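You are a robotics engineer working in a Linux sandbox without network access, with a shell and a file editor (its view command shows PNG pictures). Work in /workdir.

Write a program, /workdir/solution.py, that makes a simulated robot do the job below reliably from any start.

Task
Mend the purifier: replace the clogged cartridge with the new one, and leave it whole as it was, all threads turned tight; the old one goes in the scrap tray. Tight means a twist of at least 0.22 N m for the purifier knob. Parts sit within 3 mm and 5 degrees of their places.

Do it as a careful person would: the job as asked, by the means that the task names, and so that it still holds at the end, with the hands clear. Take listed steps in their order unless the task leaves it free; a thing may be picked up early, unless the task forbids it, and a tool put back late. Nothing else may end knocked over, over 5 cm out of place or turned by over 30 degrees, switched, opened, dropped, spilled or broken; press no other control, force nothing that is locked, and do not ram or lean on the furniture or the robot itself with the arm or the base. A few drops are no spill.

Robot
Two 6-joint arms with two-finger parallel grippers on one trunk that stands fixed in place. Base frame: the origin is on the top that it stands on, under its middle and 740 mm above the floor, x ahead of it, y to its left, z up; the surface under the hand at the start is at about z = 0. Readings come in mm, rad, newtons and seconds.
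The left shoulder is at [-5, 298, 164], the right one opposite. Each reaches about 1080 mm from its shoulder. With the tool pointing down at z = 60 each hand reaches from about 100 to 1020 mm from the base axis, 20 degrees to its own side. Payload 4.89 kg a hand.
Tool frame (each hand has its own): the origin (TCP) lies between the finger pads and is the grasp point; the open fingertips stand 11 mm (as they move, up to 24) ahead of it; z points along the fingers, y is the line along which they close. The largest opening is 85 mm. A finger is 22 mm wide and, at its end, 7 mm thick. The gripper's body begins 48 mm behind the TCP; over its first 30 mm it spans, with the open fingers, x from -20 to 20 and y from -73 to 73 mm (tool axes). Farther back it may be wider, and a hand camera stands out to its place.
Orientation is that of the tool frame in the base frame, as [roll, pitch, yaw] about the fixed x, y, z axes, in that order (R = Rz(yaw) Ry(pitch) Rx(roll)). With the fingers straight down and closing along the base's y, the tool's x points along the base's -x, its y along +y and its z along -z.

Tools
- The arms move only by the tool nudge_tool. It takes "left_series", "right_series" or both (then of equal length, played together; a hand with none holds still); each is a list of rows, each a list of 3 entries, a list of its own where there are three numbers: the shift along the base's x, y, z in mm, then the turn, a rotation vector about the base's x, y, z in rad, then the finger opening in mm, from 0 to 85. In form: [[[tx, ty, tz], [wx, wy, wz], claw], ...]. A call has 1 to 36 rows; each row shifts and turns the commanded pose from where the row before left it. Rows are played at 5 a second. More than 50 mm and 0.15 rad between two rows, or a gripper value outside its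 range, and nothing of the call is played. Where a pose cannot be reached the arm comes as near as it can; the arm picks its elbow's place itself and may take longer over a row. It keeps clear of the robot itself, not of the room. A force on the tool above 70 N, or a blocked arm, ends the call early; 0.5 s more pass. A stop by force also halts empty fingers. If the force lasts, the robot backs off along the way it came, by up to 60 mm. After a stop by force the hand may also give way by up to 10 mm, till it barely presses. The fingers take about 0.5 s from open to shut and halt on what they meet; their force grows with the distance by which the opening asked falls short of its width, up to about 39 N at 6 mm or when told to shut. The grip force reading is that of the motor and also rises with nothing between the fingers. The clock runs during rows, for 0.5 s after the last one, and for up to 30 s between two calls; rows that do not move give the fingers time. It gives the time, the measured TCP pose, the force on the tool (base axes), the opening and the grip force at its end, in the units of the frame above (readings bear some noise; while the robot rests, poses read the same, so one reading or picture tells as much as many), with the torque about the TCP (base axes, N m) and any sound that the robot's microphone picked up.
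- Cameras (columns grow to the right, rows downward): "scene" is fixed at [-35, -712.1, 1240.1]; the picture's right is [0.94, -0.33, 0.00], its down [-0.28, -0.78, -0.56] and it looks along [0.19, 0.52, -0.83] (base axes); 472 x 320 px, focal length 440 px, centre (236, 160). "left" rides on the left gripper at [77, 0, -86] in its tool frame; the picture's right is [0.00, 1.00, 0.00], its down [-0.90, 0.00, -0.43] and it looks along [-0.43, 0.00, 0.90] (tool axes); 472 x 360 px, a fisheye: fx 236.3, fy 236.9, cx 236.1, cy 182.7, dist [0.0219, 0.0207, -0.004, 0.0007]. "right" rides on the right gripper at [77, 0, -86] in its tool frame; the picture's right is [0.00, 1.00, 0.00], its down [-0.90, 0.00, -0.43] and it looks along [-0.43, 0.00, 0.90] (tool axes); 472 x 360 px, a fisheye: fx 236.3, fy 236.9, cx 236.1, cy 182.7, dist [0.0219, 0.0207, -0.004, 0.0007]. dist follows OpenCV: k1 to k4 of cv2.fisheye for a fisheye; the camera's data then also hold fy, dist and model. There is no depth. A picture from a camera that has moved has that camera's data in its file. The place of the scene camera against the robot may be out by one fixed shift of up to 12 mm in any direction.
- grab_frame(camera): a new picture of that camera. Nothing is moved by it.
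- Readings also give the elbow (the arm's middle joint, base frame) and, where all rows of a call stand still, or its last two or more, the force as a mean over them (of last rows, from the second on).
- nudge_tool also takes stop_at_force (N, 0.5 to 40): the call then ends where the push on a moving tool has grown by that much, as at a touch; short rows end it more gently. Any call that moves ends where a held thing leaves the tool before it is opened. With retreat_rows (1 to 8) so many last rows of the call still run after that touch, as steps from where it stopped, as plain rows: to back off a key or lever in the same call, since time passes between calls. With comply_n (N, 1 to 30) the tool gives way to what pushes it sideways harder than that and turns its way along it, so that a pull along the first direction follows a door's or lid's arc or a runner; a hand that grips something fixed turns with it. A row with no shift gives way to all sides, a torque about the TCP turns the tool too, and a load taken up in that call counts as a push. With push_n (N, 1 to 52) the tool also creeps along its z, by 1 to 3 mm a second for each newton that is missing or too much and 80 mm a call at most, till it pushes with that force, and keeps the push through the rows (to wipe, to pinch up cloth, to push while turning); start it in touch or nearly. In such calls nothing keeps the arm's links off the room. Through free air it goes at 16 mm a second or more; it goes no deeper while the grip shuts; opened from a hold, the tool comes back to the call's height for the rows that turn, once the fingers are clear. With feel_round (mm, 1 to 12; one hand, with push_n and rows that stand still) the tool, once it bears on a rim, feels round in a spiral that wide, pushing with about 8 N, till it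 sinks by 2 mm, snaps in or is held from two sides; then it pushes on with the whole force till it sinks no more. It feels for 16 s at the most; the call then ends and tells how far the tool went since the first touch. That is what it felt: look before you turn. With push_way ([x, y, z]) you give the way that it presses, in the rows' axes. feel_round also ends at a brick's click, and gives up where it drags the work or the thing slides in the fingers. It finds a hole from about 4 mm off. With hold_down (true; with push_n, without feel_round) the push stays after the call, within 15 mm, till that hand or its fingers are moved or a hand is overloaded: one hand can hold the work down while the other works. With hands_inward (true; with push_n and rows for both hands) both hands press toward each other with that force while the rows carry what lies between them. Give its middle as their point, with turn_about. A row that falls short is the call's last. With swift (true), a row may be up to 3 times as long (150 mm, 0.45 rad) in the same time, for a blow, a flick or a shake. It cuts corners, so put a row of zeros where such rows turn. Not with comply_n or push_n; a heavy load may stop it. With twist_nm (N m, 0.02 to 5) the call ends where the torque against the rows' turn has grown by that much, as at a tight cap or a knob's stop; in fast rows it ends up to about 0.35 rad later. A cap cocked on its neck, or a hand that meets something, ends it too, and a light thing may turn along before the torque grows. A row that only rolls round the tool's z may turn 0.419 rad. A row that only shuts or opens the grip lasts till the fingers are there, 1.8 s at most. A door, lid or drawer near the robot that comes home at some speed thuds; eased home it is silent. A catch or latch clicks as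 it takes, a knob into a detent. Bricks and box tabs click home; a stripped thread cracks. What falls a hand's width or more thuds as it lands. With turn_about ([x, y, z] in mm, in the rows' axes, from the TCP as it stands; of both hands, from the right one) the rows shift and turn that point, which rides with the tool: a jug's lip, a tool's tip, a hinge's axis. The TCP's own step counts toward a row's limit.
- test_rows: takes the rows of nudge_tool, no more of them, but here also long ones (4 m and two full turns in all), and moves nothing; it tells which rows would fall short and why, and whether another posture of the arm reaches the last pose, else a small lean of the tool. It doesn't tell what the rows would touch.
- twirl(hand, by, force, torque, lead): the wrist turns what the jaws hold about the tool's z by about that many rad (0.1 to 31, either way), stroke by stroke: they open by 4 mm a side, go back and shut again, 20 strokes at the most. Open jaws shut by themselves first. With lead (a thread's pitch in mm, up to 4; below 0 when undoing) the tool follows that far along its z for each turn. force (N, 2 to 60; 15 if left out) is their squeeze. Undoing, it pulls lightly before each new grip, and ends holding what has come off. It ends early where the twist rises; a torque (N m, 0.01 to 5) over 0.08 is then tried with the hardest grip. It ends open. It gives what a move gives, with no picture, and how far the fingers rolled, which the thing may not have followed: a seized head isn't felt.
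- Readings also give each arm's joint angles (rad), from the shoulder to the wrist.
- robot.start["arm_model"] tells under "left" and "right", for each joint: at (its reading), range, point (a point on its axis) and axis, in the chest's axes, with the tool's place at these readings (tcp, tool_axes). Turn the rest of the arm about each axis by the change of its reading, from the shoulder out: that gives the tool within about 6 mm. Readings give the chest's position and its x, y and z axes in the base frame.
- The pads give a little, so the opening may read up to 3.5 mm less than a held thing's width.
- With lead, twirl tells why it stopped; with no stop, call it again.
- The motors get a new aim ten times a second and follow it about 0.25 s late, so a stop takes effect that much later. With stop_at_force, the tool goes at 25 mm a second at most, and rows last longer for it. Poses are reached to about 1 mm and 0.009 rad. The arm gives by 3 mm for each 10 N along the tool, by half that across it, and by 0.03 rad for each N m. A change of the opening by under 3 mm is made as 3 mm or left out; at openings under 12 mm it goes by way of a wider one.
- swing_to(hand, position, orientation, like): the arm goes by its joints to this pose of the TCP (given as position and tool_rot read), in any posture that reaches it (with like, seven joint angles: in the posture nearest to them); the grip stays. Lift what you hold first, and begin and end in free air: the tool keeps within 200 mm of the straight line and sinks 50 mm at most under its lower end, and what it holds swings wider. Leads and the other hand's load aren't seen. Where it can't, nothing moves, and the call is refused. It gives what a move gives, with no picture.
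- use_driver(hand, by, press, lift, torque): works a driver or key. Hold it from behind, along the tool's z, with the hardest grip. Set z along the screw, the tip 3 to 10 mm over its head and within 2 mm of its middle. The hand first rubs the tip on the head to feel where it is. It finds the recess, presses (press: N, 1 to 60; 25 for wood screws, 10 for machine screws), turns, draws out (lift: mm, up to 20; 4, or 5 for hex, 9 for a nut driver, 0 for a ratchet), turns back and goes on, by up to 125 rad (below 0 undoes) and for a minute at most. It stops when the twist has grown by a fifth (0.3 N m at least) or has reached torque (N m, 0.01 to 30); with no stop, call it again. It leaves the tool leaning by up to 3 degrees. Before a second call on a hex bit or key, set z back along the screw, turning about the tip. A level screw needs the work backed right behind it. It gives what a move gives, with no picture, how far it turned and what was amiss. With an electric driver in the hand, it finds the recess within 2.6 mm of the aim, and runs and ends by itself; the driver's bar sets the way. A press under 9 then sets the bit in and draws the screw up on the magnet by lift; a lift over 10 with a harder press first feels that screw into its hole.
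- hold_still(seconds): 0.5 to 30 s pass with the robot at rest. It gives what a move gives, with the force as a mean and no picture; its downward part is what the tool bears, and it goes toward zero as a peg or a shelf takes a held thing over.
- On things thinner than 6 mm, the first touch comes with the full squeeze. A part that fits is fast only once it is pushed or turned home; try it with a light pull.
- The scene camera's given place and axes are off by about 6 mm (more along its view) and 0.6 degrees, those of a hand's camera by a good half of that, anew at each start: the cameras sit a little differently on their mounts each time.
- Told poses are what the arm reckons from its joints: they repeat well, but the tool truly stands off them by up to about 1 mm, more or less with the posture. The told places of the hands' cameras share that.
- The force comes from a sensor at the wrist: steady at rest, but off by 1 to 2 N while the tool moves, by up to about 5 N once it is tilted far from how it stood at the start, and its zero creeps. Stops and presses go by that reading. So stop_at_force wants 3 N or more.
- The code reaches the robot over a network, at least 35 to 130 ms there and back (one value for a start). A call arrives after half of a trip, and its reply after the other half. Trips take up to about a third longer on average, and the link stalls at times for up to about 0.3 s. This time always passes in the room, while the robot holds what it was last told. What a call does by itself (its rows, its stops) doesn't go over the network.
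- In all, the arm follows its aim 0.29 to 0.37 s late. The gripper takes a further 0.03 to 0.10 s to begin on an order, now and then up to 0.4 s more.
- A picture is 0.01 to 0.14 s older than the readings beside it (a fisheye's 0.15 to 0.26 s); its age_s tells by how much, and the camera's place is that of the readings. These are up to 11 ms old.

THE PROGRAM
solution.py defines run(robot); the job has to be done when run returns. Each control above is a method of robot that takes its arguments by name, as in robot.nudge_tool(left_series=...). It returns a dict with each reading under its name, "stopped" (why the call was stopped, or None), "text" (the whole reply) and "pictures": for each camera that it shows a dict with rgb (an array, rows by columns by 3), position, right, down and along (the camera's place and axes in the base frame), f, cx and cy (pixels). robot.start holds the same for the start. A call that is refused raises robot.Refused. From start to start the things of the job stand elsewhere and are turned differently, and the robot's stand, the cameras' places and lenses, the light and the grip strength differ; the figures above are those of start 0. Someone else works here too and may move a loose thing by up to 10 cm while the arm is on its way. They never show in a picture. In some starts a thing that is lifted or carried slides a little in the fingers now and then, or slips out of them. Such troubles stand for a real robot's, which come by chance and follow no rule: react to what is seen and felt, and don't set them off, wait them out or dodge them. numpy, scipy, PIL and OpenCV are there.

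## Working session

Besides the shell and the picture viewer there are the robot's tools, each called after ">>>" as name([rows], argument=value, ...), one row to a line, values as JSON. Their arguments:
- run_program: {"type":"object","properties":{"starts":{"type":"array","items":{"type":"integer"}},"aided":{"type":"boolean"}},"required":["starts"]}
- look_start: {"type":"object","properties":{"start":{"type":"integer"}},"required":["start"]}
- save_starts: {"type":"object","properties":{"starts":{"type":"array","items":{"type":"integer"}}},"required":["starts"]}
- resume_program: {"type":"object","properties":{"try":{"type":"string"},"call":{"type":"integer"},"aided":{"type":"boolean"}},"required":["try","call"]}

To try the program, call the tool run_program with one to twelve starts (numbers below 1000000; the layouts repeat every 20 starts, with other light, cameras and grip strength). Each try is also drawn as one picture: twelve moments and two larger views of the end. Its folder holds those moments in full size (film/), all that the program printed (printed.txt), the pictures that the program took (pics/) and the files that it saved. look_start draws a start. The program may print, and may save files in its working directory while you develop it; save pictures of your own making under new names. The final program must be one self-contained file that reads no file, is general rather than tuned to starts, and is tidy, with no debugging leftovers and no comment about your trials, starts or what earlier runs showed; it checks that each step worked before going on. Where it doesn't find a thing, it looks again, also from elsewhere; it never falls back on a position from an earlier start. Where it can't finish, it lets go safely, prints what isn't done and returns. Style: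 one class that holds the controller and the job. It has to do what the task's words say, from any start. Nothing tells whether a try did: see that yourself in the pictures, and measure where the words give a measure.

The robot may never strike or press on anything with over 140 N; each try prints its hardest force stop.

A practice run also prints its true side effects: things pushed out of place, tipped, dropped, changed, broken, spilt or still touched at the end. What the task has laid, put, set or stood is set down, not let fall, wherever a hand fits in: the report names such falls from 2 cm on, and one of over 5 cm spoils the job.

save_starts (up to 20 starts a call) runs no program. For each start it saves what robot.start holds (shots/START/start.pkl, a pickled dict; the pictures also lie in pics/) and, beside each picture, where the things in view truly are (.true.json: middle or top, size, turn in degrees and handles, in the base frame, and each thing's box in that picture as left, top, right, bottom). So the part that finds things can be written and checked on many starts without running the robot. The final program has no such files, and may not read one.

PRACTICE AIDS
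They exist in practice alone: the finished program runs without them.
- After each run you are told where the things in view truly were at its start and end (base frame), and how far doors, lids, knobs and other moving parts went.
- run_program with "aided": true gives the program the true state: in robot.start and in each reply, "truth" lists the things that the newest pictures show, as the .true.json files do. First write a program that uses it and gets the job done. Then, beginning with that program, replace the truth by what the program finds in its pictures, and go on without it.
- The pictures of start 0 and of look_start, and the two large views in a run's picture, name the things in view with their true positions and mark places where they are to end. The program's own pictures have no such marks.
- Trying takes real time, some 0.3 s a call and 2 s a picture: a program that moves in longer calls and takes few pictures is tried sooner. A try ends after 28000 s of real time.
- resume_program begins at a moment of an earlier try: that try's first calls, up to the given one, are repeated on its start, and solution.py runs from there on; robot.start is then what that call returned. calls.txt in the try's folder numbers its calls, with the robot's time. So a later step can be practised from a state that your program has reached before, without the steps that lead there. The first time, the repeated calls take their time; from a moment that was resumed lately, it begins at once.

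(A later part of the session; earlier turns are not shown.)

>>> run_program(starts=[80,81,82,83,84,85,86,87,88,89], aided=true)

```text
start 80: the program ran to its end; ended at 821 s after 294 calls; force stops 0; side effects: none; picture: runs/034_start80/film.png
truly, at the start (base frame, mm): new cartridge middle [203.0, -279.0, 48.0], turned 102.0 degrees; purifier housing middle [235.0, -130.0, 78.0], turned -90.0 degrees; purifier knob middle [235.0, -130.0, 142.0], turned -90.0 degrees; scrap tray top [175.0, 227.0, 4.0], turned 120.0 degrees; purifier leaflet middle [556.0, 43.0, 133.0], turned -83.0 degrees
truly, at the end (base frame, mm): purifier housing middle [235.0, -131.0, 78.0], turned -91.0 degrees; purifier knob middle [235.0, -130.0, 142.0], turned -64.0 degrees; clogged cartridge middle [176.0, 228.0, 52.0], turned 164.0 degrees; scrap tray top [175.0, 227.0, 4.0], turned 120.0 degrees; purifier leaflet middle [556.0, 43.0, 133.0], turned -83.0 degrees
FORCED DROP knob [ 95. -34.] from 189
Setback: the knob slipped from the fingers.
The purifier is mended.
cpu 20.7 time 820.4 calls 294

start 81: the program ran to its end; ended at 720 s after 357 calls; force stops 0; side effects: none; picture: runs/034_start81/film.png
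truly, at the start (base frame, mm): new cartridge middle [223.0, -220.0, 48.0], turned -175.0 degrees; purifier housing middle [185.0, -130.0, 78.0], turned -90.0 degrees; purifier knob middle [185.0, -130.0, 142.0], turned -90.0 degrees; scrap tray top [161.0, 109.0, 4.0], turned 53.0 degrees; purifier leaflet middle [478.0, 140.0, 133.0], turned -108.0 degrees
truly, at the end (base frame, mm): new cartridge middle [222.0, -240.0, 21.0], turned 69.0 degrees; purifier housing middle [408.0, -189.0, 54.0], turned -90.0 degrees; purifier knob middle [257.0, -3.0, 10.0], turned -86.0 degrees; clogged cartridge middle [146.0, 126.0, 52.0], turned 63.0 degrees; scrap tray top [161.0, 109.0, 4.0], turned 53.0 degrees
FORCED DROP new cartridge [114. -56.] from 249
Setback: the new cartridge slipped from the fingers.
Setback: something is in the way of the new cartridge.
Setback: the new cartridge slipped from the fingers.
Stopped: twelve tries came to nothing. Not done: fit the new cartridge, put the housing back, screw the knob tight, look the work over.
cpu 33.9 time 719.7 calls 357

start 82: the program ran to its end; ended at 806 s after 297 calls; force stops 0; side effects: none; picture: runs/034_start82/film.png
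truly, at the start (base frame, mm): new cartridge middle [337.0, -324.0, 48.0], turned -69.0 degrees; purifier housing middle [235.0, -80.0, 78.0], turned -90.0 degrees; purifier knob middle [235.0, -80.0, 142.0], turned -90.0 degrees; scrap tray top [299.0, 278.0, 4.0], turned 90.0 degrees; purifier leaflet middle [514.0, 156.0, 133.0], turned -89.0 degrees
truly, at the end (base frame, mm): purifier housing middle [235.0, -80.0, 78.0], turned -90.0 degrees; purifier knob middle [235.0, -80.0, 142.0], turned -71.0 degrees; clogged cartridge middle [302.0, 278.0, 52.0], turned -90.0 degrees; scrap tray top [299.0, 278.0, 4.0], turned 90.0 degrees; purifier leaflet middle [514.0, 156.0, 133.0], turned -89.0 degrees
FORCED DROP new cartridge [ 75. -30.] from 248
Setback: the new cartridge slipped from the fingers.
FORCED DROP knob [ 84. -42.] from 189
Setback: the knob slipped from the fingers.
The purifier is mended.
cpu 18.9 time 806.1 calls 297

start 83: the program ran to its end; ended at 906 s after 487 calls; force stops 0; side effects: none; picture: runs/034_start83/film.png
truly, at the start (base frame, mm): new cartridge middle [294.0, -175.0, 48.0], turned 86.0 degrees; purifier housing middle [235.0, -80.0, 78.0], turned -90.0 degrees; purifier knob middle [235.0, -80.0, 142.0], turned -90.0 degrees; scrap tray top [215.0, 195.0, 4.0], turned 122.0 degrees; purifier leaflet middle [536.0, -34.0, 133.0], turned -70.0 degrees
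truly, at the end (base frame, mm): new cartridge middle [267.0, -521.0, 20.0], turned -117.0 degrees; purifier housing middle [213.0, 62.0, 54.0], turned -83.0 degrees; purifier knob middle [132.0, -179.0, 10.0], turned -79.0 degrees; clogged cartridge middle [216.0, 195.0, 52.0], turned -165.0 degrees
FORCED DROP new cartridge [ 82. -48.] from 249
Setback: the new cartridge slipped from the fingers.
DRAG [ 340.9 -543.9   69.8   -1.2   -0.6] [-60.   0.]
DRAG [ 330.6 -527.6   69.2   -1.8   -0.6] [-60.   0.]
DRAG [ 271.4 -528.    67.9   -1.8   -0.6] [-60.   0.]
DRAG [ 212.6 -528.7   67.7   -2.    -0.6] [-52. -30.]
DRAG [ 210.6 -521.5   66.6   -2.3   -0.8] [-52. -30.]
Setback: the hand cannot get at the new cartridge.
DRAG [ 198.4 -521.8   67.5    0.9    0.6] [-52. -30.]
DRAG [ 196.6 -516.3   66.4    0.6    0.8] [-52. -30.]
DRAG [ 192.5 -488.5   68.3   -2.    -0.6] [ -0. -60.]
DRAG [ 215.2 -464.    66.6   -1.5   -0.3] [ -0. -60.]
DRAG [ 220.9 -471.7   64.4   -1.5   -0.6] [ -0. -60.]
DRAG [ 231.2 -458.5   68.4   -2.    -0.6] [ -0. -60.]
Setback: the arm did not get where it was sent (it fell short).
DRAG [ 234.2 -466.9   68.2    1.4    0.3] [ -0. -60.]
DRAG [ 248.1 -462.6   68.1   -1.    -0.3] [ -0. -60.]
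DRAG [ 233.2 -499.7   69.2   -2.    -0.6] [-52. -30.]
DRAG [ 233.4 -489.4   66.2   -2.    -0.8] [-52. -30.]
DRAG [ 228.3 -483.3   67.6   -2.5   -0.6] [-52. -30.]
DRAG [ 226.4 -478.6   67.4   -2.5   -0.8] [-30. -52.]
DRAG [ 216.2 -486.9   69.3    1.4    0.6] [ 52. -30.]
Setback: the new cartridge is not where it seemed to be.
Setback: the arm did not get where it was sent (it fell short).
Setback: the arm did not get where it was sent (it fell short).
Setback: the arm did not get where it was sent (it fell short).
Setback: the arm did not get where it was sent (it fell short).
Setback: the arm did not get where it was sent (it fell short).
Setback: the arm did not get where it was sent (it fell short).
Setback: the arm did not get where it was sent (it fell short).
Stopped: twelve tries came to nothing. Not done: fit the new cartridge, put the housing back, screw the knob tight, look the work over.
cpu 26.8 time 906.0 calls 487

start 84: the program ran to its end; ended at 1167 s after 515 calls; force stops 0; side effects: none; picture: runs/034_start84/film.png
truly, at the start (base frame, mm): new cartridge middle [198.0, -412.0, 48.0], turned 36.0 degrees; purifier housing middle [235.0, -130.0, 78.0], turned -90.0 degrees; purifier knob middle [235.0, -130.0, 142.0], turned -90.0 degrees; scrap tray top [312.0, 156.0, 4.0], turned 93.0 degrees; purifier leaflet middle [555.0, 18.0, 133.0], turned -90.0 degrees; scrap tray middle [312.0, 156.0, 15.0], turned -87.0 degrees
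truly, at the end (base frame, mm): purifier housing middle [236.0, -131.0, 78.0], turned -72.0 degrees; purifier knob middle [235.0, -130.0, 142.0], turned -161.0 degrees; clogged cartridge middle [313.0, 159.0, 52.0], turned -90.0 degrees; scrap tray top [312.0, 156.0, 4.0], turned 93.0 degrees; purifier leaflet middle [555.0, 18.0, 133.0], turned -90.0 degrees; scrap tray middle [312.0, 156.0, 15.0], turned -87.0 degrees
FORCED DROP new cartridge [ 67. -61.] from 246
Setback: the new cartridge slipped from the fingers.
Setback: the new cartridge slipped from the fingers.
FORCED DROP housing [ 77. -52.] from 256
Setback: the housing has swung in the fingers.
FORCED DROP knob [102. -57.] from 189
Setback: the knob slipped from the fingers.
Setback: the knob is no longer between the fingers.
The purifier is mended.
cpu 29.4 time 1166.3 calls 515

start 85: the program ran to its end; ended at 588 s after 238 calls; force stops 0; side effects: wf bell on the floor; picture: runs/034_start85/film.png
truly, at the start (base frame, mm): new cartridge middle [166.0, -200.0, 48.0], turned -126.0 degrees; purifier housing middle [285.0, -80.0, 78.0], turned -90.0 degrees; purifier knob middle [285.0, -80.0, 142.0], turned -90.0 degrees; scrap tray top [283.0, 277.0, 4.0], turned 71.0 degrees; purifier leaflet middle [658.0, 3.0, 133.0], turned -88.0 degrees; scrap tray middle [283.0, 277.0, 15.0], turned -109.0 degrees
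truly, at the end (base frame, mm): new cartridge middle [285.0, -80.0, 72.0], turned -127.0 degrees; purifier knob middle [332.0, 10.0, 10.0], turned 113.0 degrees; clogged cartridge middle [285.0, 277.0, 52.0], turned -95.0 degrees; scrap tray top [283.0, 277.0, 4.0], turned 71.0 degrees; scrap tray middle [283.0, 277.0, 15.0], turned -109.0 degrees
Setback: the knob slipped from the fingers.
FORCED DROP housing [ 64. -36.] from 256
Setback: the housing slipped from the fingers.
Stopped: the housing is nowhere to be seen. Not done: put the housing back, screw the knob tight, look the work over.
cpu 19.5 time 587.4 calls 238

start 86: the program ran to its end; ended at 809 s after 284 calls; force stops 0; side effects: none; picture: runs/034_start86/film.png
truly, at the start (base frame, mm): new cartridge middle [205.0, -169.0, 48.0], turned -97.0 degrees; purifier housing middle [285.0, -30.0, 78.0], turned -90.0 degrees; purifier knob middle [285.0, -30.0, 142.0], turned -90.0 degrees; scrap tray top [219.0, 173.0, 4.0], turned 78.0 degrees; purifier leaflet middle [547.0, 19.0, 133.0], turned -100.0 degrees
truly, at the end (base frame, mm): purifier housing middle [285.0, -31.0, 78.0], turned 97.0 degrees; purifier knob middle [285.0, -30.0, 142.0], turned 35.0 degrees; clogged cartridge middle [220.0, 172.0, 52.0], turned -167.0 degrees; scrap tray top [219.0, 173.0, 4.0], turned 78.0 degrees; purifier leaflet middle [550.0, 19.0, 133.0], turned -99.0 degrees; scrap tray middle [219.0, 173.0, 15.0], turned -102.0 degrees
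FORCED DROP new cartridge [ 92. -51.] from 249
FORCED DROP housing [112. -46.] from 257
Setback: the housing slipped from the fingers.
DRAG [351.1 -99.3  81.    0.2   0. ] [ -0. -60.]
The purifier is mended.
cpu 18.8 time 808.6 calls 284

start 87: the program ran to its end; ended at 956 s after 361 calls; force stops 0; side effects: none; picture: runs/034_start87/film.png
truly, at the start (base frame, mm): new cartridge middle [265.0, -168.0, 48.0], turned -91.0 degrees; purifier housing middle [185.0, -80.0, 78.0], turned -90.0 degrees; purifier knob middle [185.0, -80.0, 142.0], turned -90.0 degrees; scrap tray top [201.0, 283.0, 4.0], turned 81.0 degrees; purifier leaflet middle [543.0, 2.0, 133.0], turned -86.0 degrees
truly, at the end (base frame, mm): purifier housing middle [186.0, -81.0, 78.0], turned -25.0 degrees; purifier knob middle [185.0, -80.0, 142.0], turned -149.0 degrees; clogged cartridge middle [201.0, 281.0, 52.0], turned 90.0 degrees; scrap tray top [201.0, 283.0, 4.0], turned 81.0 degrees; purifier leaflet middle [543.0, 2.0, 133.0], turned -86.0 degrees
FORCED DROP housing [ 77. -42.] from 255
Setback: the housing slipped from the fingers.
FORCED DROP knob [73. 42.] from 120
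Setback: the knob slipped from the fingers.
The purifier is mended.
cpu 24.8 time 955.6 calls 361

start 88: the program ran to its end; ended at 828 s after 312 calls; force stops 0; side effects: none; picture: runs/034_start88/film.png
truly, at the start (base frame, mm): new cartridge middle [186.0, -401.0, 48.0], turned 67.0 degrees; purifier housing middle [285.0, -130.0, 78.0], turned -90.0 degrees; purifier knob middle [285.0, -130.0, 142.0], turned -90.0 degrees; scrap tray top [252.0, 232.0, 4.0], turned 85.0 degrees; purifier leaflet middle [629.0, 45.0, 133.0], turned -103.0 degrees
truly, at the end (base frame, mm): purifier housing middle [285.0, -131.0, 78.0], turned -89.0 degrees; purifier knob middle [285.0, -130.0, 142.0], turned -147.0 degrees; clogged cartridge middle [254.0, 231.0, 52.0], turned -100.0 degrees; scrap tray top [252.0, 232.0, 4.0], turned 85.0 degrees
Setback: the clogged cartridge slipped from the fingers.
Setback: the new cartridge slipped from the fingers.
FORCED DROP knob [58. 50.] from 100
Setback: the knob slipped from the fingers.
The purifier is mended.
cpu 19.8 time 827.9 calls 312

start 89: the program ran to its end; ended at 782 s after 292 calls; force stops 0; side effects: none; picture: runs/034_start89/film.png
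truly, at the start (base frame, mm): new cartridge middle [137.0, -231.0, 48.0], turned -102.0 degrees; purifier housing middle [285.0, -30.0, 78.0], turned -90.0 degrees; purifier knob middle [285.0, -30.0, 142.0], turned -90.0 degrees; scrap tray top [263.0, 345.0, 4.0], turned 86.0 degrees; purifier leaflet middle [546.0, 215.0, 133.0], turned -83.0 degrees
truly, at the end (base frame, mm): purifier housing middle [285.0, -29.0, 78.0], turned -30.0 degrees; purifier knob middle [285.0, -30.0, 142.0], turned 29.0 degrees; clogged cartridge middle [264.0, 347.0, 52.0], turned -167.0 degrees; scrap tray top [263.0, 345.0, 4.0], turned 86.0 degrees; purifier leaflet middle [546.0, 215.0, 133.0], turned -83.0 degrees
Setback: the new cartridge slipped from the fingers.
FORCED DROP housing [111. -53.] from 256
Setback: the housing slipped from the fingers.
The purifier is mended.
cpu 18.1 time 782.4 calls 292
```

```bash
cd /workdir && sed -n '/FORCED DROP/,$p' runs/034_start81/dev.txt | grep -v " look \|nudge_tool" | cut -c1-190 | head -90
```

```text
FORCED DROP new cartridge [114. -56.] from 249
Setback: the new cartridge slipped from the fingers.
     NEWPOSE new cartridge [ 329.5 -343.9   19.9] ax [99 12 -2] agr 0.93/0.80 fill 0.96 | err [-2.5  0.1 -1.1] tilt 90
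   grip new cartridge ([329.0, -344.0, 30.0], [-3.02, 0.0], 69.2) tests 1 cpu 0.0
     seen new cartridge [ 329.  -344.1   18.6] ax [99 13  2] agr 0.82/0.80 fill 1.00 | err [-3.  -0.1 -2.4] tilt 90
     HELD [1.2 0.  7.4] new cartridge [ 330.3 -343.1   48. ] ax [99 12  3] agr 0.70/0.65 fill 0.83 | err [-1.7 -0.1  1. ] tilt 90 true in hand [2.9 0.2 8.4]
   release new cartridge [ 195. -288.   28.] [-3.47, -0.03] axis [ 0.9 -0.3  0. ]
     HELD [1.9 0.  6.8] new cartridge [ 196.3 -288.7   58.7] ax [ 95 -31   0] agr 0.64/0.67 fill 0.75 | err [-0.7  0.3  1.7] tilt 92 true in hand [2.7 0.  8.5]
     seen new cartridge [ 194.7 -289.2   20.5] ax [ 95 -33   2] agr 0.84/0.80 fill 1.00 | err [-2.3  0.8 -0.5] tilt 90
   grip new cartridge ([214.0, -296.0, 29.0], [-3.47, -0.55], 69.2) tests 1 cpu 0.0
     HELD [-12.7   0.   20. ] new cartridge [ 215.  -295.5   61.3] ax [ 95 -32   0] agr 0.67/0.56 fill 1.00 | err [-0.   0.5  1.3] tilt 90 true in hand [-11.8   0.4  21. ]
   release new cartridge [ 216. -295.   31.] [-3.47, -0.55] axis [ 0.9 -0.3  0. ]
     HELD [-13.5   0.   21.4] new cartridge [ 194.1 -287.1   58.5] ax [ 95 -32  -2] agr 0.62/0.57 fill 1.00 | err [-1.9  0.9  0.5] tilt 90 true in hand [-11.5   0.3  20.7]
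     seen new cartridge [ 196.4 -287.8   22.7] ax [ 95 -32   2] agr 0.85/0.78 fill 1.00 | err [-0.6 -0.8  1.7] tilt 90
   grip new cartridge ([216.0, -294.0, 32.0], [-3.47, -0.55], 69.2) tests 1 cpu 0.0
     HELD [-12.2   0.   20.7] new cartridge [ 214.3 -293.4   60.9] ax [ 95 -32   0] agr 0.70/0.56 fill 1.00 | err [0.3 0.6 0.9] tilt 90 true in hand [-11.8   0.7  21.6]
   release new cartridge [ 216. -295.   32.] [-3.47, -0.55] axis [ 0.9 -0.3  0. ]
     HELD [-12.6   0.   22. ] new cartridge [ 194.9 -287.6   58.5] ax [ 95 -32  -1] agr 0.55/0.58 fill 1.00 | err [-1.1  0.4  0.5] tilt 90 true in hand [-11.4   0.   21.8]
     NEWPOSE knob [116.  364.4  18.1] ax [-95 -32   0] agr 0.97/0.47 fill 0.98 | err [-141.   367.4    8.1] tilt 0
     seen new cartridge [ 196.6 -284.4   22.4] ax [ 95 -32   2] agr 0.87/0.78 fill 1.00 | err [-0.4 -0.4  1.4] tilt 90
   grip new cartridge ([216.0, -291.0, 31.0], [-3.47, -0.55], 69.2) tests 1 cpu 0.0
     seen knob [116.  364.4  18.1] ax [-95 -32   0] agr -0.11/1.00 fill 1.00 | err [-141.   367.4    8.1] tilt 0
     HELD [-12.7   0.   19.8] new cartridge [ 213.4 -289.7   61.7] ax [ 95 -32   0] agr 0.73/0.56 fill 1.00 | err [0.4 0.3 0.7] tilt 90 true in hand [-12.6   0.4  20.5]
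     NEWPOSE knob [260.1 -14.2  18.2] ax [-95 -31   2] agr 0.76/0.39 fill 1.00 | err [  3.1 -11.2   8.2] tilt 0
   release new cartridge [ 216. -295.   31.] [-3.47, -0.55] axis [ 0.9 -0.3  0. ]
     HELD [-13.4   0.   21. ] new cartridge [ 194.9 -288.2   58.2] ax [ 95 -32  -2] agr 0.59/0.57 fill 1.00 | err [-1.1  0.8  0.2] tilt 90 true in hand [-12.2   0.3  20.4]
     MISSED knob [257.0, -3.0, 10.0] 0
     NEWPOSE knob [117.5 362.3  18.1] ax [-96 -28   0] agr 0.98/0.46 fill 1.00 | err [-139.5  365.3    8.1] tilt 0
     seen new cartridge [ 195.1 -290.5   22.6] ax [ 95 -32   2] agr 0.88/0.78 fill 1.00 | err [-0.9 -0.5  1.6] tilt 90
   grip new cartridge ([214.0, -297.0, 31.0], [-3.47, -0.55], 69.2) tests 1 cpu 0.0
     NEWPOSE knob [255.4   0.1  10. ] ax [  0   0 100] agr 0.96/1.00 fill 1.00 | err [-1.6  3.1  0. ] tilt 0
     HELD [-12.5   0.   19.5] new cartridge [ 212.4 -295.9   61.9] ax [ 95 -32   0] agr 0.71/0.56 fill 1.00 | err [-0.6  0.1  0.9] tilt 90 true in hand [-11.5  -0.1  20. ]
   release new cartridge [ 216. -295.   31.] [-3.47, -0.55] axis [ 0.9 -0.3  0. ]
     HELD [-12.6   0.   19.3] new cartridge [ 196.1 -287.6   58.8] ax [ 95 -32   0] agr 0.64/0.56 fill 1.00 | err [0.1 0.4 0.8] tilt 90 true in hand [-12.1   0.4  19.9]
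     NEWPOSE knob [118.1 367.3  18. ] ax [92 38  0] agr 1.00/0.51 fill 1.00 | err [-138.9  370.3    8. ] tilt 0
     NEWPOSE clogged cartridge [-186.3 -274.7   21.2] ax [-26 -97  -1] agr 0.84/0.50 fill 0.80 | err [-346.3 -386.7  -30.8] tilt 0
     NEWPOSE new cartridge [ 191.8 -300.2   22.6] ax [ 95 -31   2] agr 0.83/0.78 fill 1.00 | err [-0.2 -0.2  1.6] tilt 90
   grip new cartridge ([211.0, -307.0, 31.0], [-3.45, -0.55], 69.2) tests 1 cpu 0.0
     seen knob [118.1 367.3  18. ] ax [92 38  0] agr 0.02/1.00 fill 0.64 | err [-138.9  370.3    8. ] tilt 0
     seen clogged cartridge [-186.3 -274.7   21.2] ax [-26 -97  -1] agr 0.00/0.72 fill 0.00 | err [-346.3 -386.7  -30.8] tilt 0
     HELD [-12.2   0.   18.9] new cartridge [ 209.8 -306.1   61.5] ax [ 95 -31   0] agr 0.70/0.56 fill 1.00 | err [-0.2 -0.1  1.5] tilt 90 true in hand [-11.3  -0.2  20. ]
     MISSED knob [257.0, -3.0, 10.0] 0
     MISSED clogged cartridge [160.0, 112.0, 52.0] 0
   release new cartridge [239.  11.  31.] [-0.85, -0.55] axis [-0.7  0.8  0. ]
     HELD [-12.   -0.   20.7] new cartridge [252.5  -4.4  57.7] ax [-66  75   6] agr 0.68/0.53 fill 1.00 | err [-0.5  0.6  0.7] tilt 87 true in hand [-12.3   0.   21.7]
     MISSED knob [257.0, -3.0, 10.0] 0
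Setback: something is in the way of the new cartridge.
   release new cartridge [ 217. -295.   31.] [-3.47, -0.61] axis [ 0.9 -0.3  0. ]
     HELD [-9.2  0.  26.4] new cartridge [ 195.3 -287.2   52.5] ax [ 94 -31  14] agr 0.58/0.44 fill 1.00 | err [-1.7  0.8 -5.5] tilt 90 true in hand [-10.9   0.1  20.9]
     MISSED knob [257.0, -3.0, 10.0] 0
     MISSED clogged cartridge [146.0, 126.0, 52.0] 0
     MISSED knob [257.0, -3.0, 10.0] 0
     seen clogged cartridge [-186.3 -274.7   21.2] ax [-26 -97  -1] agr 0.57/0.50 fill 0.26 | err [-332.3 -400.7  -30.8] tilt 0
     seen new cartridge [ 195.8 -291.3   22.6] ax [ 95 -32   2] agr 0.86/0.78 fill 1.00 | err [-0.2 -0.3  1.6] tilt 90
   grip new cartridge ([215.0, -298.0, 31.0], [-3.47, -0.55], 69.2) tests 1 cpu 0.0
     NEWPOSE knob [255.5  -0.9  10. ] ax [  0   0 100] agr 0.94/1.00 fill 1.00 | err [-1.5  2.1  0. ] tilt 0
     MISSED clogged cartridge [146.0, 126.0, 52.0] 0
     HELD [-12.5   0.   20.5] new cartridge [ 212.8 -298.    61.9] ax [ 95 -32   0] agr 0.70/0.56 fill 1.00 | err [-0.2  0.   1.9] tilt 90 true in hand [-11.4  -0.   22. ]
     seen clogged cartridge [-186.3 -274.7   21.2] ax [-26 -97  -1] agr 0.01/0.42 fill 0.27 | err [-332.3 -400.7  -30.8] tilt 0
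   release new cartridge [ 216. -295.   32.] [-3.47, -0.55] axis [ 0.9 -0.3 -0. ]
     HELD [-12.6   0.   20.7] new cartridge [ 196.3 -287.7   58.3] ax [ 95 -32   0] agr 0.69/0.56 fill 1.00 | err [0.3 0.3 1.3] tilt 90 true in hand [-12.1   0.3  21.9]
     seen clogged cartridge [-186.3 -274.7   21.2] ax [-26 -97  -1] agr 0.64/0.50 fill 0.35 | err [-332.3 -400.7  -30.8] tilt 0
     seen clogged cartridge [-186.3 -274.7   21.2] ax [-26 -97  -1] agr 0.51/0.50 fill 0.19 | err [-332.3 -400.7  -30.8] tilt 0
     seen new cartridge [ 195.3 -288.    22.6] ax [ 95 -32   3] agr 0.86/0.78 fill 1.00 | err [-0.7 -0.   1.6] tilt 90
   grip new cartridge ([215.0, -295.0, 31.0], [-3.47, -0.55], 69.2) tests 1 cpu 0.0
     MISSED clogged cartridge [146.0, 126.0, 52.0] 0
     HELD [-12.3   0.   20. ] new cartridge [ 212.8 -293.3   61. ] ax [ 95 -32   0] agr 0.66/0.56 fill 1.00 | err [-0.2  0.7  1. ] tilt 90 true in hand [-11.3   0.6  20.6]
     seen clogged cartridge [-186.3 -274.7   21.2] ax [-26 -97  -1] agr 0.76/0.42 fill 0.53 | err [-332.3 -400.7  -30.8] tilt 0
   release new cartridge [ 216. -295.   32.] [-3.47, -0.55] axis [ 0.9 -0.3  0. ]
     HELD [-13.    0.   20.9] new cartridge [ 195.  -288.    58.3] ax [ 95 -32  -1] agr 0.62/0.56 fill 1.00 | err [-1.   0.   0.3] tilt 90 true in hand [-12.1  -0.3  20.7]
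     seen clogged cartridge [-186.3 -274.7   21.2] ax [-26 -97  -1] agr 0.71/0.47 fill 0.45 | err [-332.3 -400.7  -30.8] tilt 0
     seen clogged cartridge [-186.3 -274.7   21.2] ax [-26 -97  -1] agr 0.66/0.50 fill 0.46 | err [-332.3 -400.7  -30.8] tilt 0
     NEWPOSE new cartridge [ 192.5 -296.    22.6] ax [ 95 -32   2] agr 0.84/0.78 fill 1.00 | err [-0.5 -0.   1.6] tilt 90
   grip new cartridge ([212.0, -303.0, 31.0], [-3.47, -0.55], 69.2) tests 1 cpu 0.1
     MISSED clogged cartridge [146.0, 126.0, 52.0] 0
     HELD [-12.8   0.   19.4] new cartridge [ 210.2 -301.9   61.5] ax [ 95 -32   0] agr 0.70/0.55 fill 1.00 | err [0.2 0.1 1.5] tilt 90 true in hand [-12.2   0.2  20.8]
     MISSED clogged cartridge [146.0, 126.0, 52.0] 0
   release new cartridge [ 216. -295.   31.] [-3.47, -0.55] axis [ 0.9 -0.3 -0. ]
     HELD [-12.7   0.   19.4] new cartridge [ 195.8 -287.9   59. ] ax [ 95 -32   0] agr 0.71/0.56 fill 1.00 | err [-0.2  0.1  1. ] tilt 90 true in hand [-12.   -0.   20.2]
     MISSED clogged cartridge [146.0, 126.0, 52.0] 0
     seen clogged cartridge [-186.3 -274.7   21.2] ax [-26 -97  -1] agr 0.52/0.50 fill 0.33 | err [-332.3 -400.7  -30.8] tilt 0
     NEWPOSE new cartridge [ 190.9 -297.1   20.4] ax [ 90 -44   4] agr 0.44/0.78 fill 1.00 | err [-0.1  6.9 -0.6] tilt 90
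   grip new cartridge ([210.0, -306.0, 30.0], [-3.6, -0.55], 69.2) tests 1 cpu 0.0
     MISSED clogged cartridge [146.0, 126.0, 52.0] 0
     NEWPOSE new cartridge [ 190.1 -303.8   22.4] ax [ 95 -32   2] agr 0.85/0.78 fill 1.00 | err [-0.9  0.2  1.4] tilt 90
   grip new cartridge ([209.0, -310.0, 31.0], [-3.46, -0.55], 69.2) tests 1 cpu 0.0
     seen clogged cartridge [-186.3 -274.7   21.2] ax [-26 -97  -1] agr 0.00/0.67 fill 0.00 | err [-332.3 -400.7  -30.8] tilt 0
Setback: the new cartridge slipped from the fingers.
cpu 33.9 time 719.7 calls 357
```

```bash
cd /workdir && sed -n '/FORCED DROP/,$p' runs/034_start83/dev.txt | grep -v " look \|nudge_tool\|  seen" | cut -c1-200 | head -24; grep TEXT runs/034_start83/dev.txt | cut -c1-700 | head -3
```

```text
FORCED DROP new cartridge [ 82. -48.] from 249
   #145 heard: thud
Setback: the new cartridge slipped from the fingers.
     MISSED new cartridge [342.0, -546.0, 21.0] 90
     MISSED new cartridge [342.0, -546.0, 21.0] 90
     MISSED new cartridge [342.0, -546.0, 21.0] 90
     NEWPOSE new cartridge [ 341.3 -545.7   21.3] ax [ 95 -32  -3] agr 0.92/0.80 fill 0.99 | err [-0.7  0.3  0.3] tilt 90
   grip new cartridge None tests 0 cpu 0.1
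DRAG [ 340.9 -543.9   69.8   -1.2   -0.6] [-60.   0.]
   #168 left hand out of reach, approached as far as the arm can: row 15 (row 15: the arm would meet the robot's body; short by 2.0 mm and 0.0 rad)
     NEWPOSE new cartridge [ 330.3 -530.2   21.2] ax [ 94 -34  -3] agr 0.88/0.79 fill 1.00 | err [-0.7  0.8  1.2] tilt 90
   grip new cartridge None tests 0 cpu 0.1
DRAG [ 330.6 -527.6   69.2   -1.8   -0.6] [-60.   0.]
     NEWPOSE new cartridge [ 270.3 -531.5   19.8] ax [-94  34   1] agr 0.89/0.60 fill 0.98 | err [-0.7 -0.5 -0.2] tilt 90
   grip new cartridge None tests 0 cpu 0.1
DRAG [ 271.4 -528.    67.9   -1.8   -0.6] [-60.   0.]
     NEWPOSE new cartridge [ 211.2 -531.6   19.8] ax [-94  34   1] agr 0.88/0.60 fill 0.97 | err [-0.8 -0.6 -0.2] tilt 90
   grip new cartridge None tests 0 cpu 0.1
DRAG [ 212.6 -528.7   67.7   -2.    -0.6] [-52. -30.]
   #198 left hand out of reach, approached as far as the arm can: row 9 (row 9: the arm would meet the robot's body; short by 2.0 mm and 0.0 rad)
     NEWPOSE new cartridge [ 203.9 -529.3   20.1] ax [-93  36   0] agr 0.88/0.60 fill 1.00 | err [-1.1 -0.3 -0.9] tilt 90
   grip new cartridge None tests 0 cpu 0.1
DRAG [ 210.6 -521.5   66.6   -2.3   -0.8] [-52. -30.]
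     NEWPOSE new cartridge [ 196.8 -522.7   21. ] ax [-96  29  -4] agr 0.77/0.81 fill 1.00 | err [-0.2  1.3  1. ] tilt 90
   TEXT time: 693.3 | left_position: [231.2, -454.1, 188.3] | left_tool_rot: [-3.14, 0.127, 2.344] | left_contact_force: [0.1, -0.5, -0.1] | left_ft_torque: [0.1, -0.01, 0.02] | left_grip_width: 0.0 | left_gripper_force: 15.1 | left_joint angles: [1.241, 1.031, 0.0, 0.452, 1.599, 1.623, 0.44] | left_elbow: [171.0, 73.0, 382.9] | left hand out of reach, approached as far as the arm can: row 13 (row 13: the arm would meet the robot's body; short by 1.0 mm and 0.07 rad) | right_position: [102.9, -183.5, 700.6] | right_tool_rot: [3.138, 0.001, -2.347] | right_contact_force: [-0.4, -0.6, 0.1] | right_ft_torque: [0.08, -0.06, 0.0] | right_grip_width: 85.3 | right_gripper_force: 0.0 | right_joint a
   TEXT time: 881.9 | left_position: [269.1, -444.3, 216.9] | left_tool_rot: [-3.136, -0.272, -2.678] | left_contact_force: [-0.3, -0.1, 1.1] | left_ft_torque: [0.06, -0.1, 0.0] | left_grip_width: 0.0 | left_gripper_force: 24.1 | left_joint angles: [1.108, 1.204, 0.0, 0.019, 1.229, 1.299, 1.573] | left_elbow: [231.1, 62.1, 316.0] | left hand out of reach, approached as far as the arm can: row 10 (row 10: joint 3 at its end (1 is at the shoulder); short by 3.0 mm and 0.052 rad) | right_position: [102.9, -183.5, 700.6] | right_tool_rot: [3.138, 0.001, -2.347] | right_contact_force: [-0.8, -0.4, 0.6] | right_ft_torque: [0.04, -0.1, 0.02] | right_grip_width: 85.3 | right_gripper_force: 0.1 | rig
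   TEXT time: 885.0 | left_position: [269.7, -442.0, 222.9] | left_tool_rot: [-3.136, -0.272, -2.678] | left_contact_force: [-1.0, 0.0, -0.2] | left_ft_torque: [0.01, -0.15, -0.01] | left_grip_width: 60.3 | left_gripper_force: 0.0 | left_joint angles: [1.105, 1.196, 0.0, 0.023, 1.222, 1.299, 1.571] | left_elbow: [231.0, 64.0, 320.0] | left hand out of reach, approached as far as the arm can: row 2 (row 2: joint 3 at its end (1 is at the shoulder); short by 9.0 mm and 0.0 rad) | right_position: [102.9, -183.6, 700.6] | right_tool_rot: [3.138, 0.001, -2.347] | right_contact_force: [-0.9, -0.4, 0.4] | right_ft_torque: [0.05, -0.12, 0.02] | right_grip_width: 85.3 | right_gripper_force: 0.0 | rig
```

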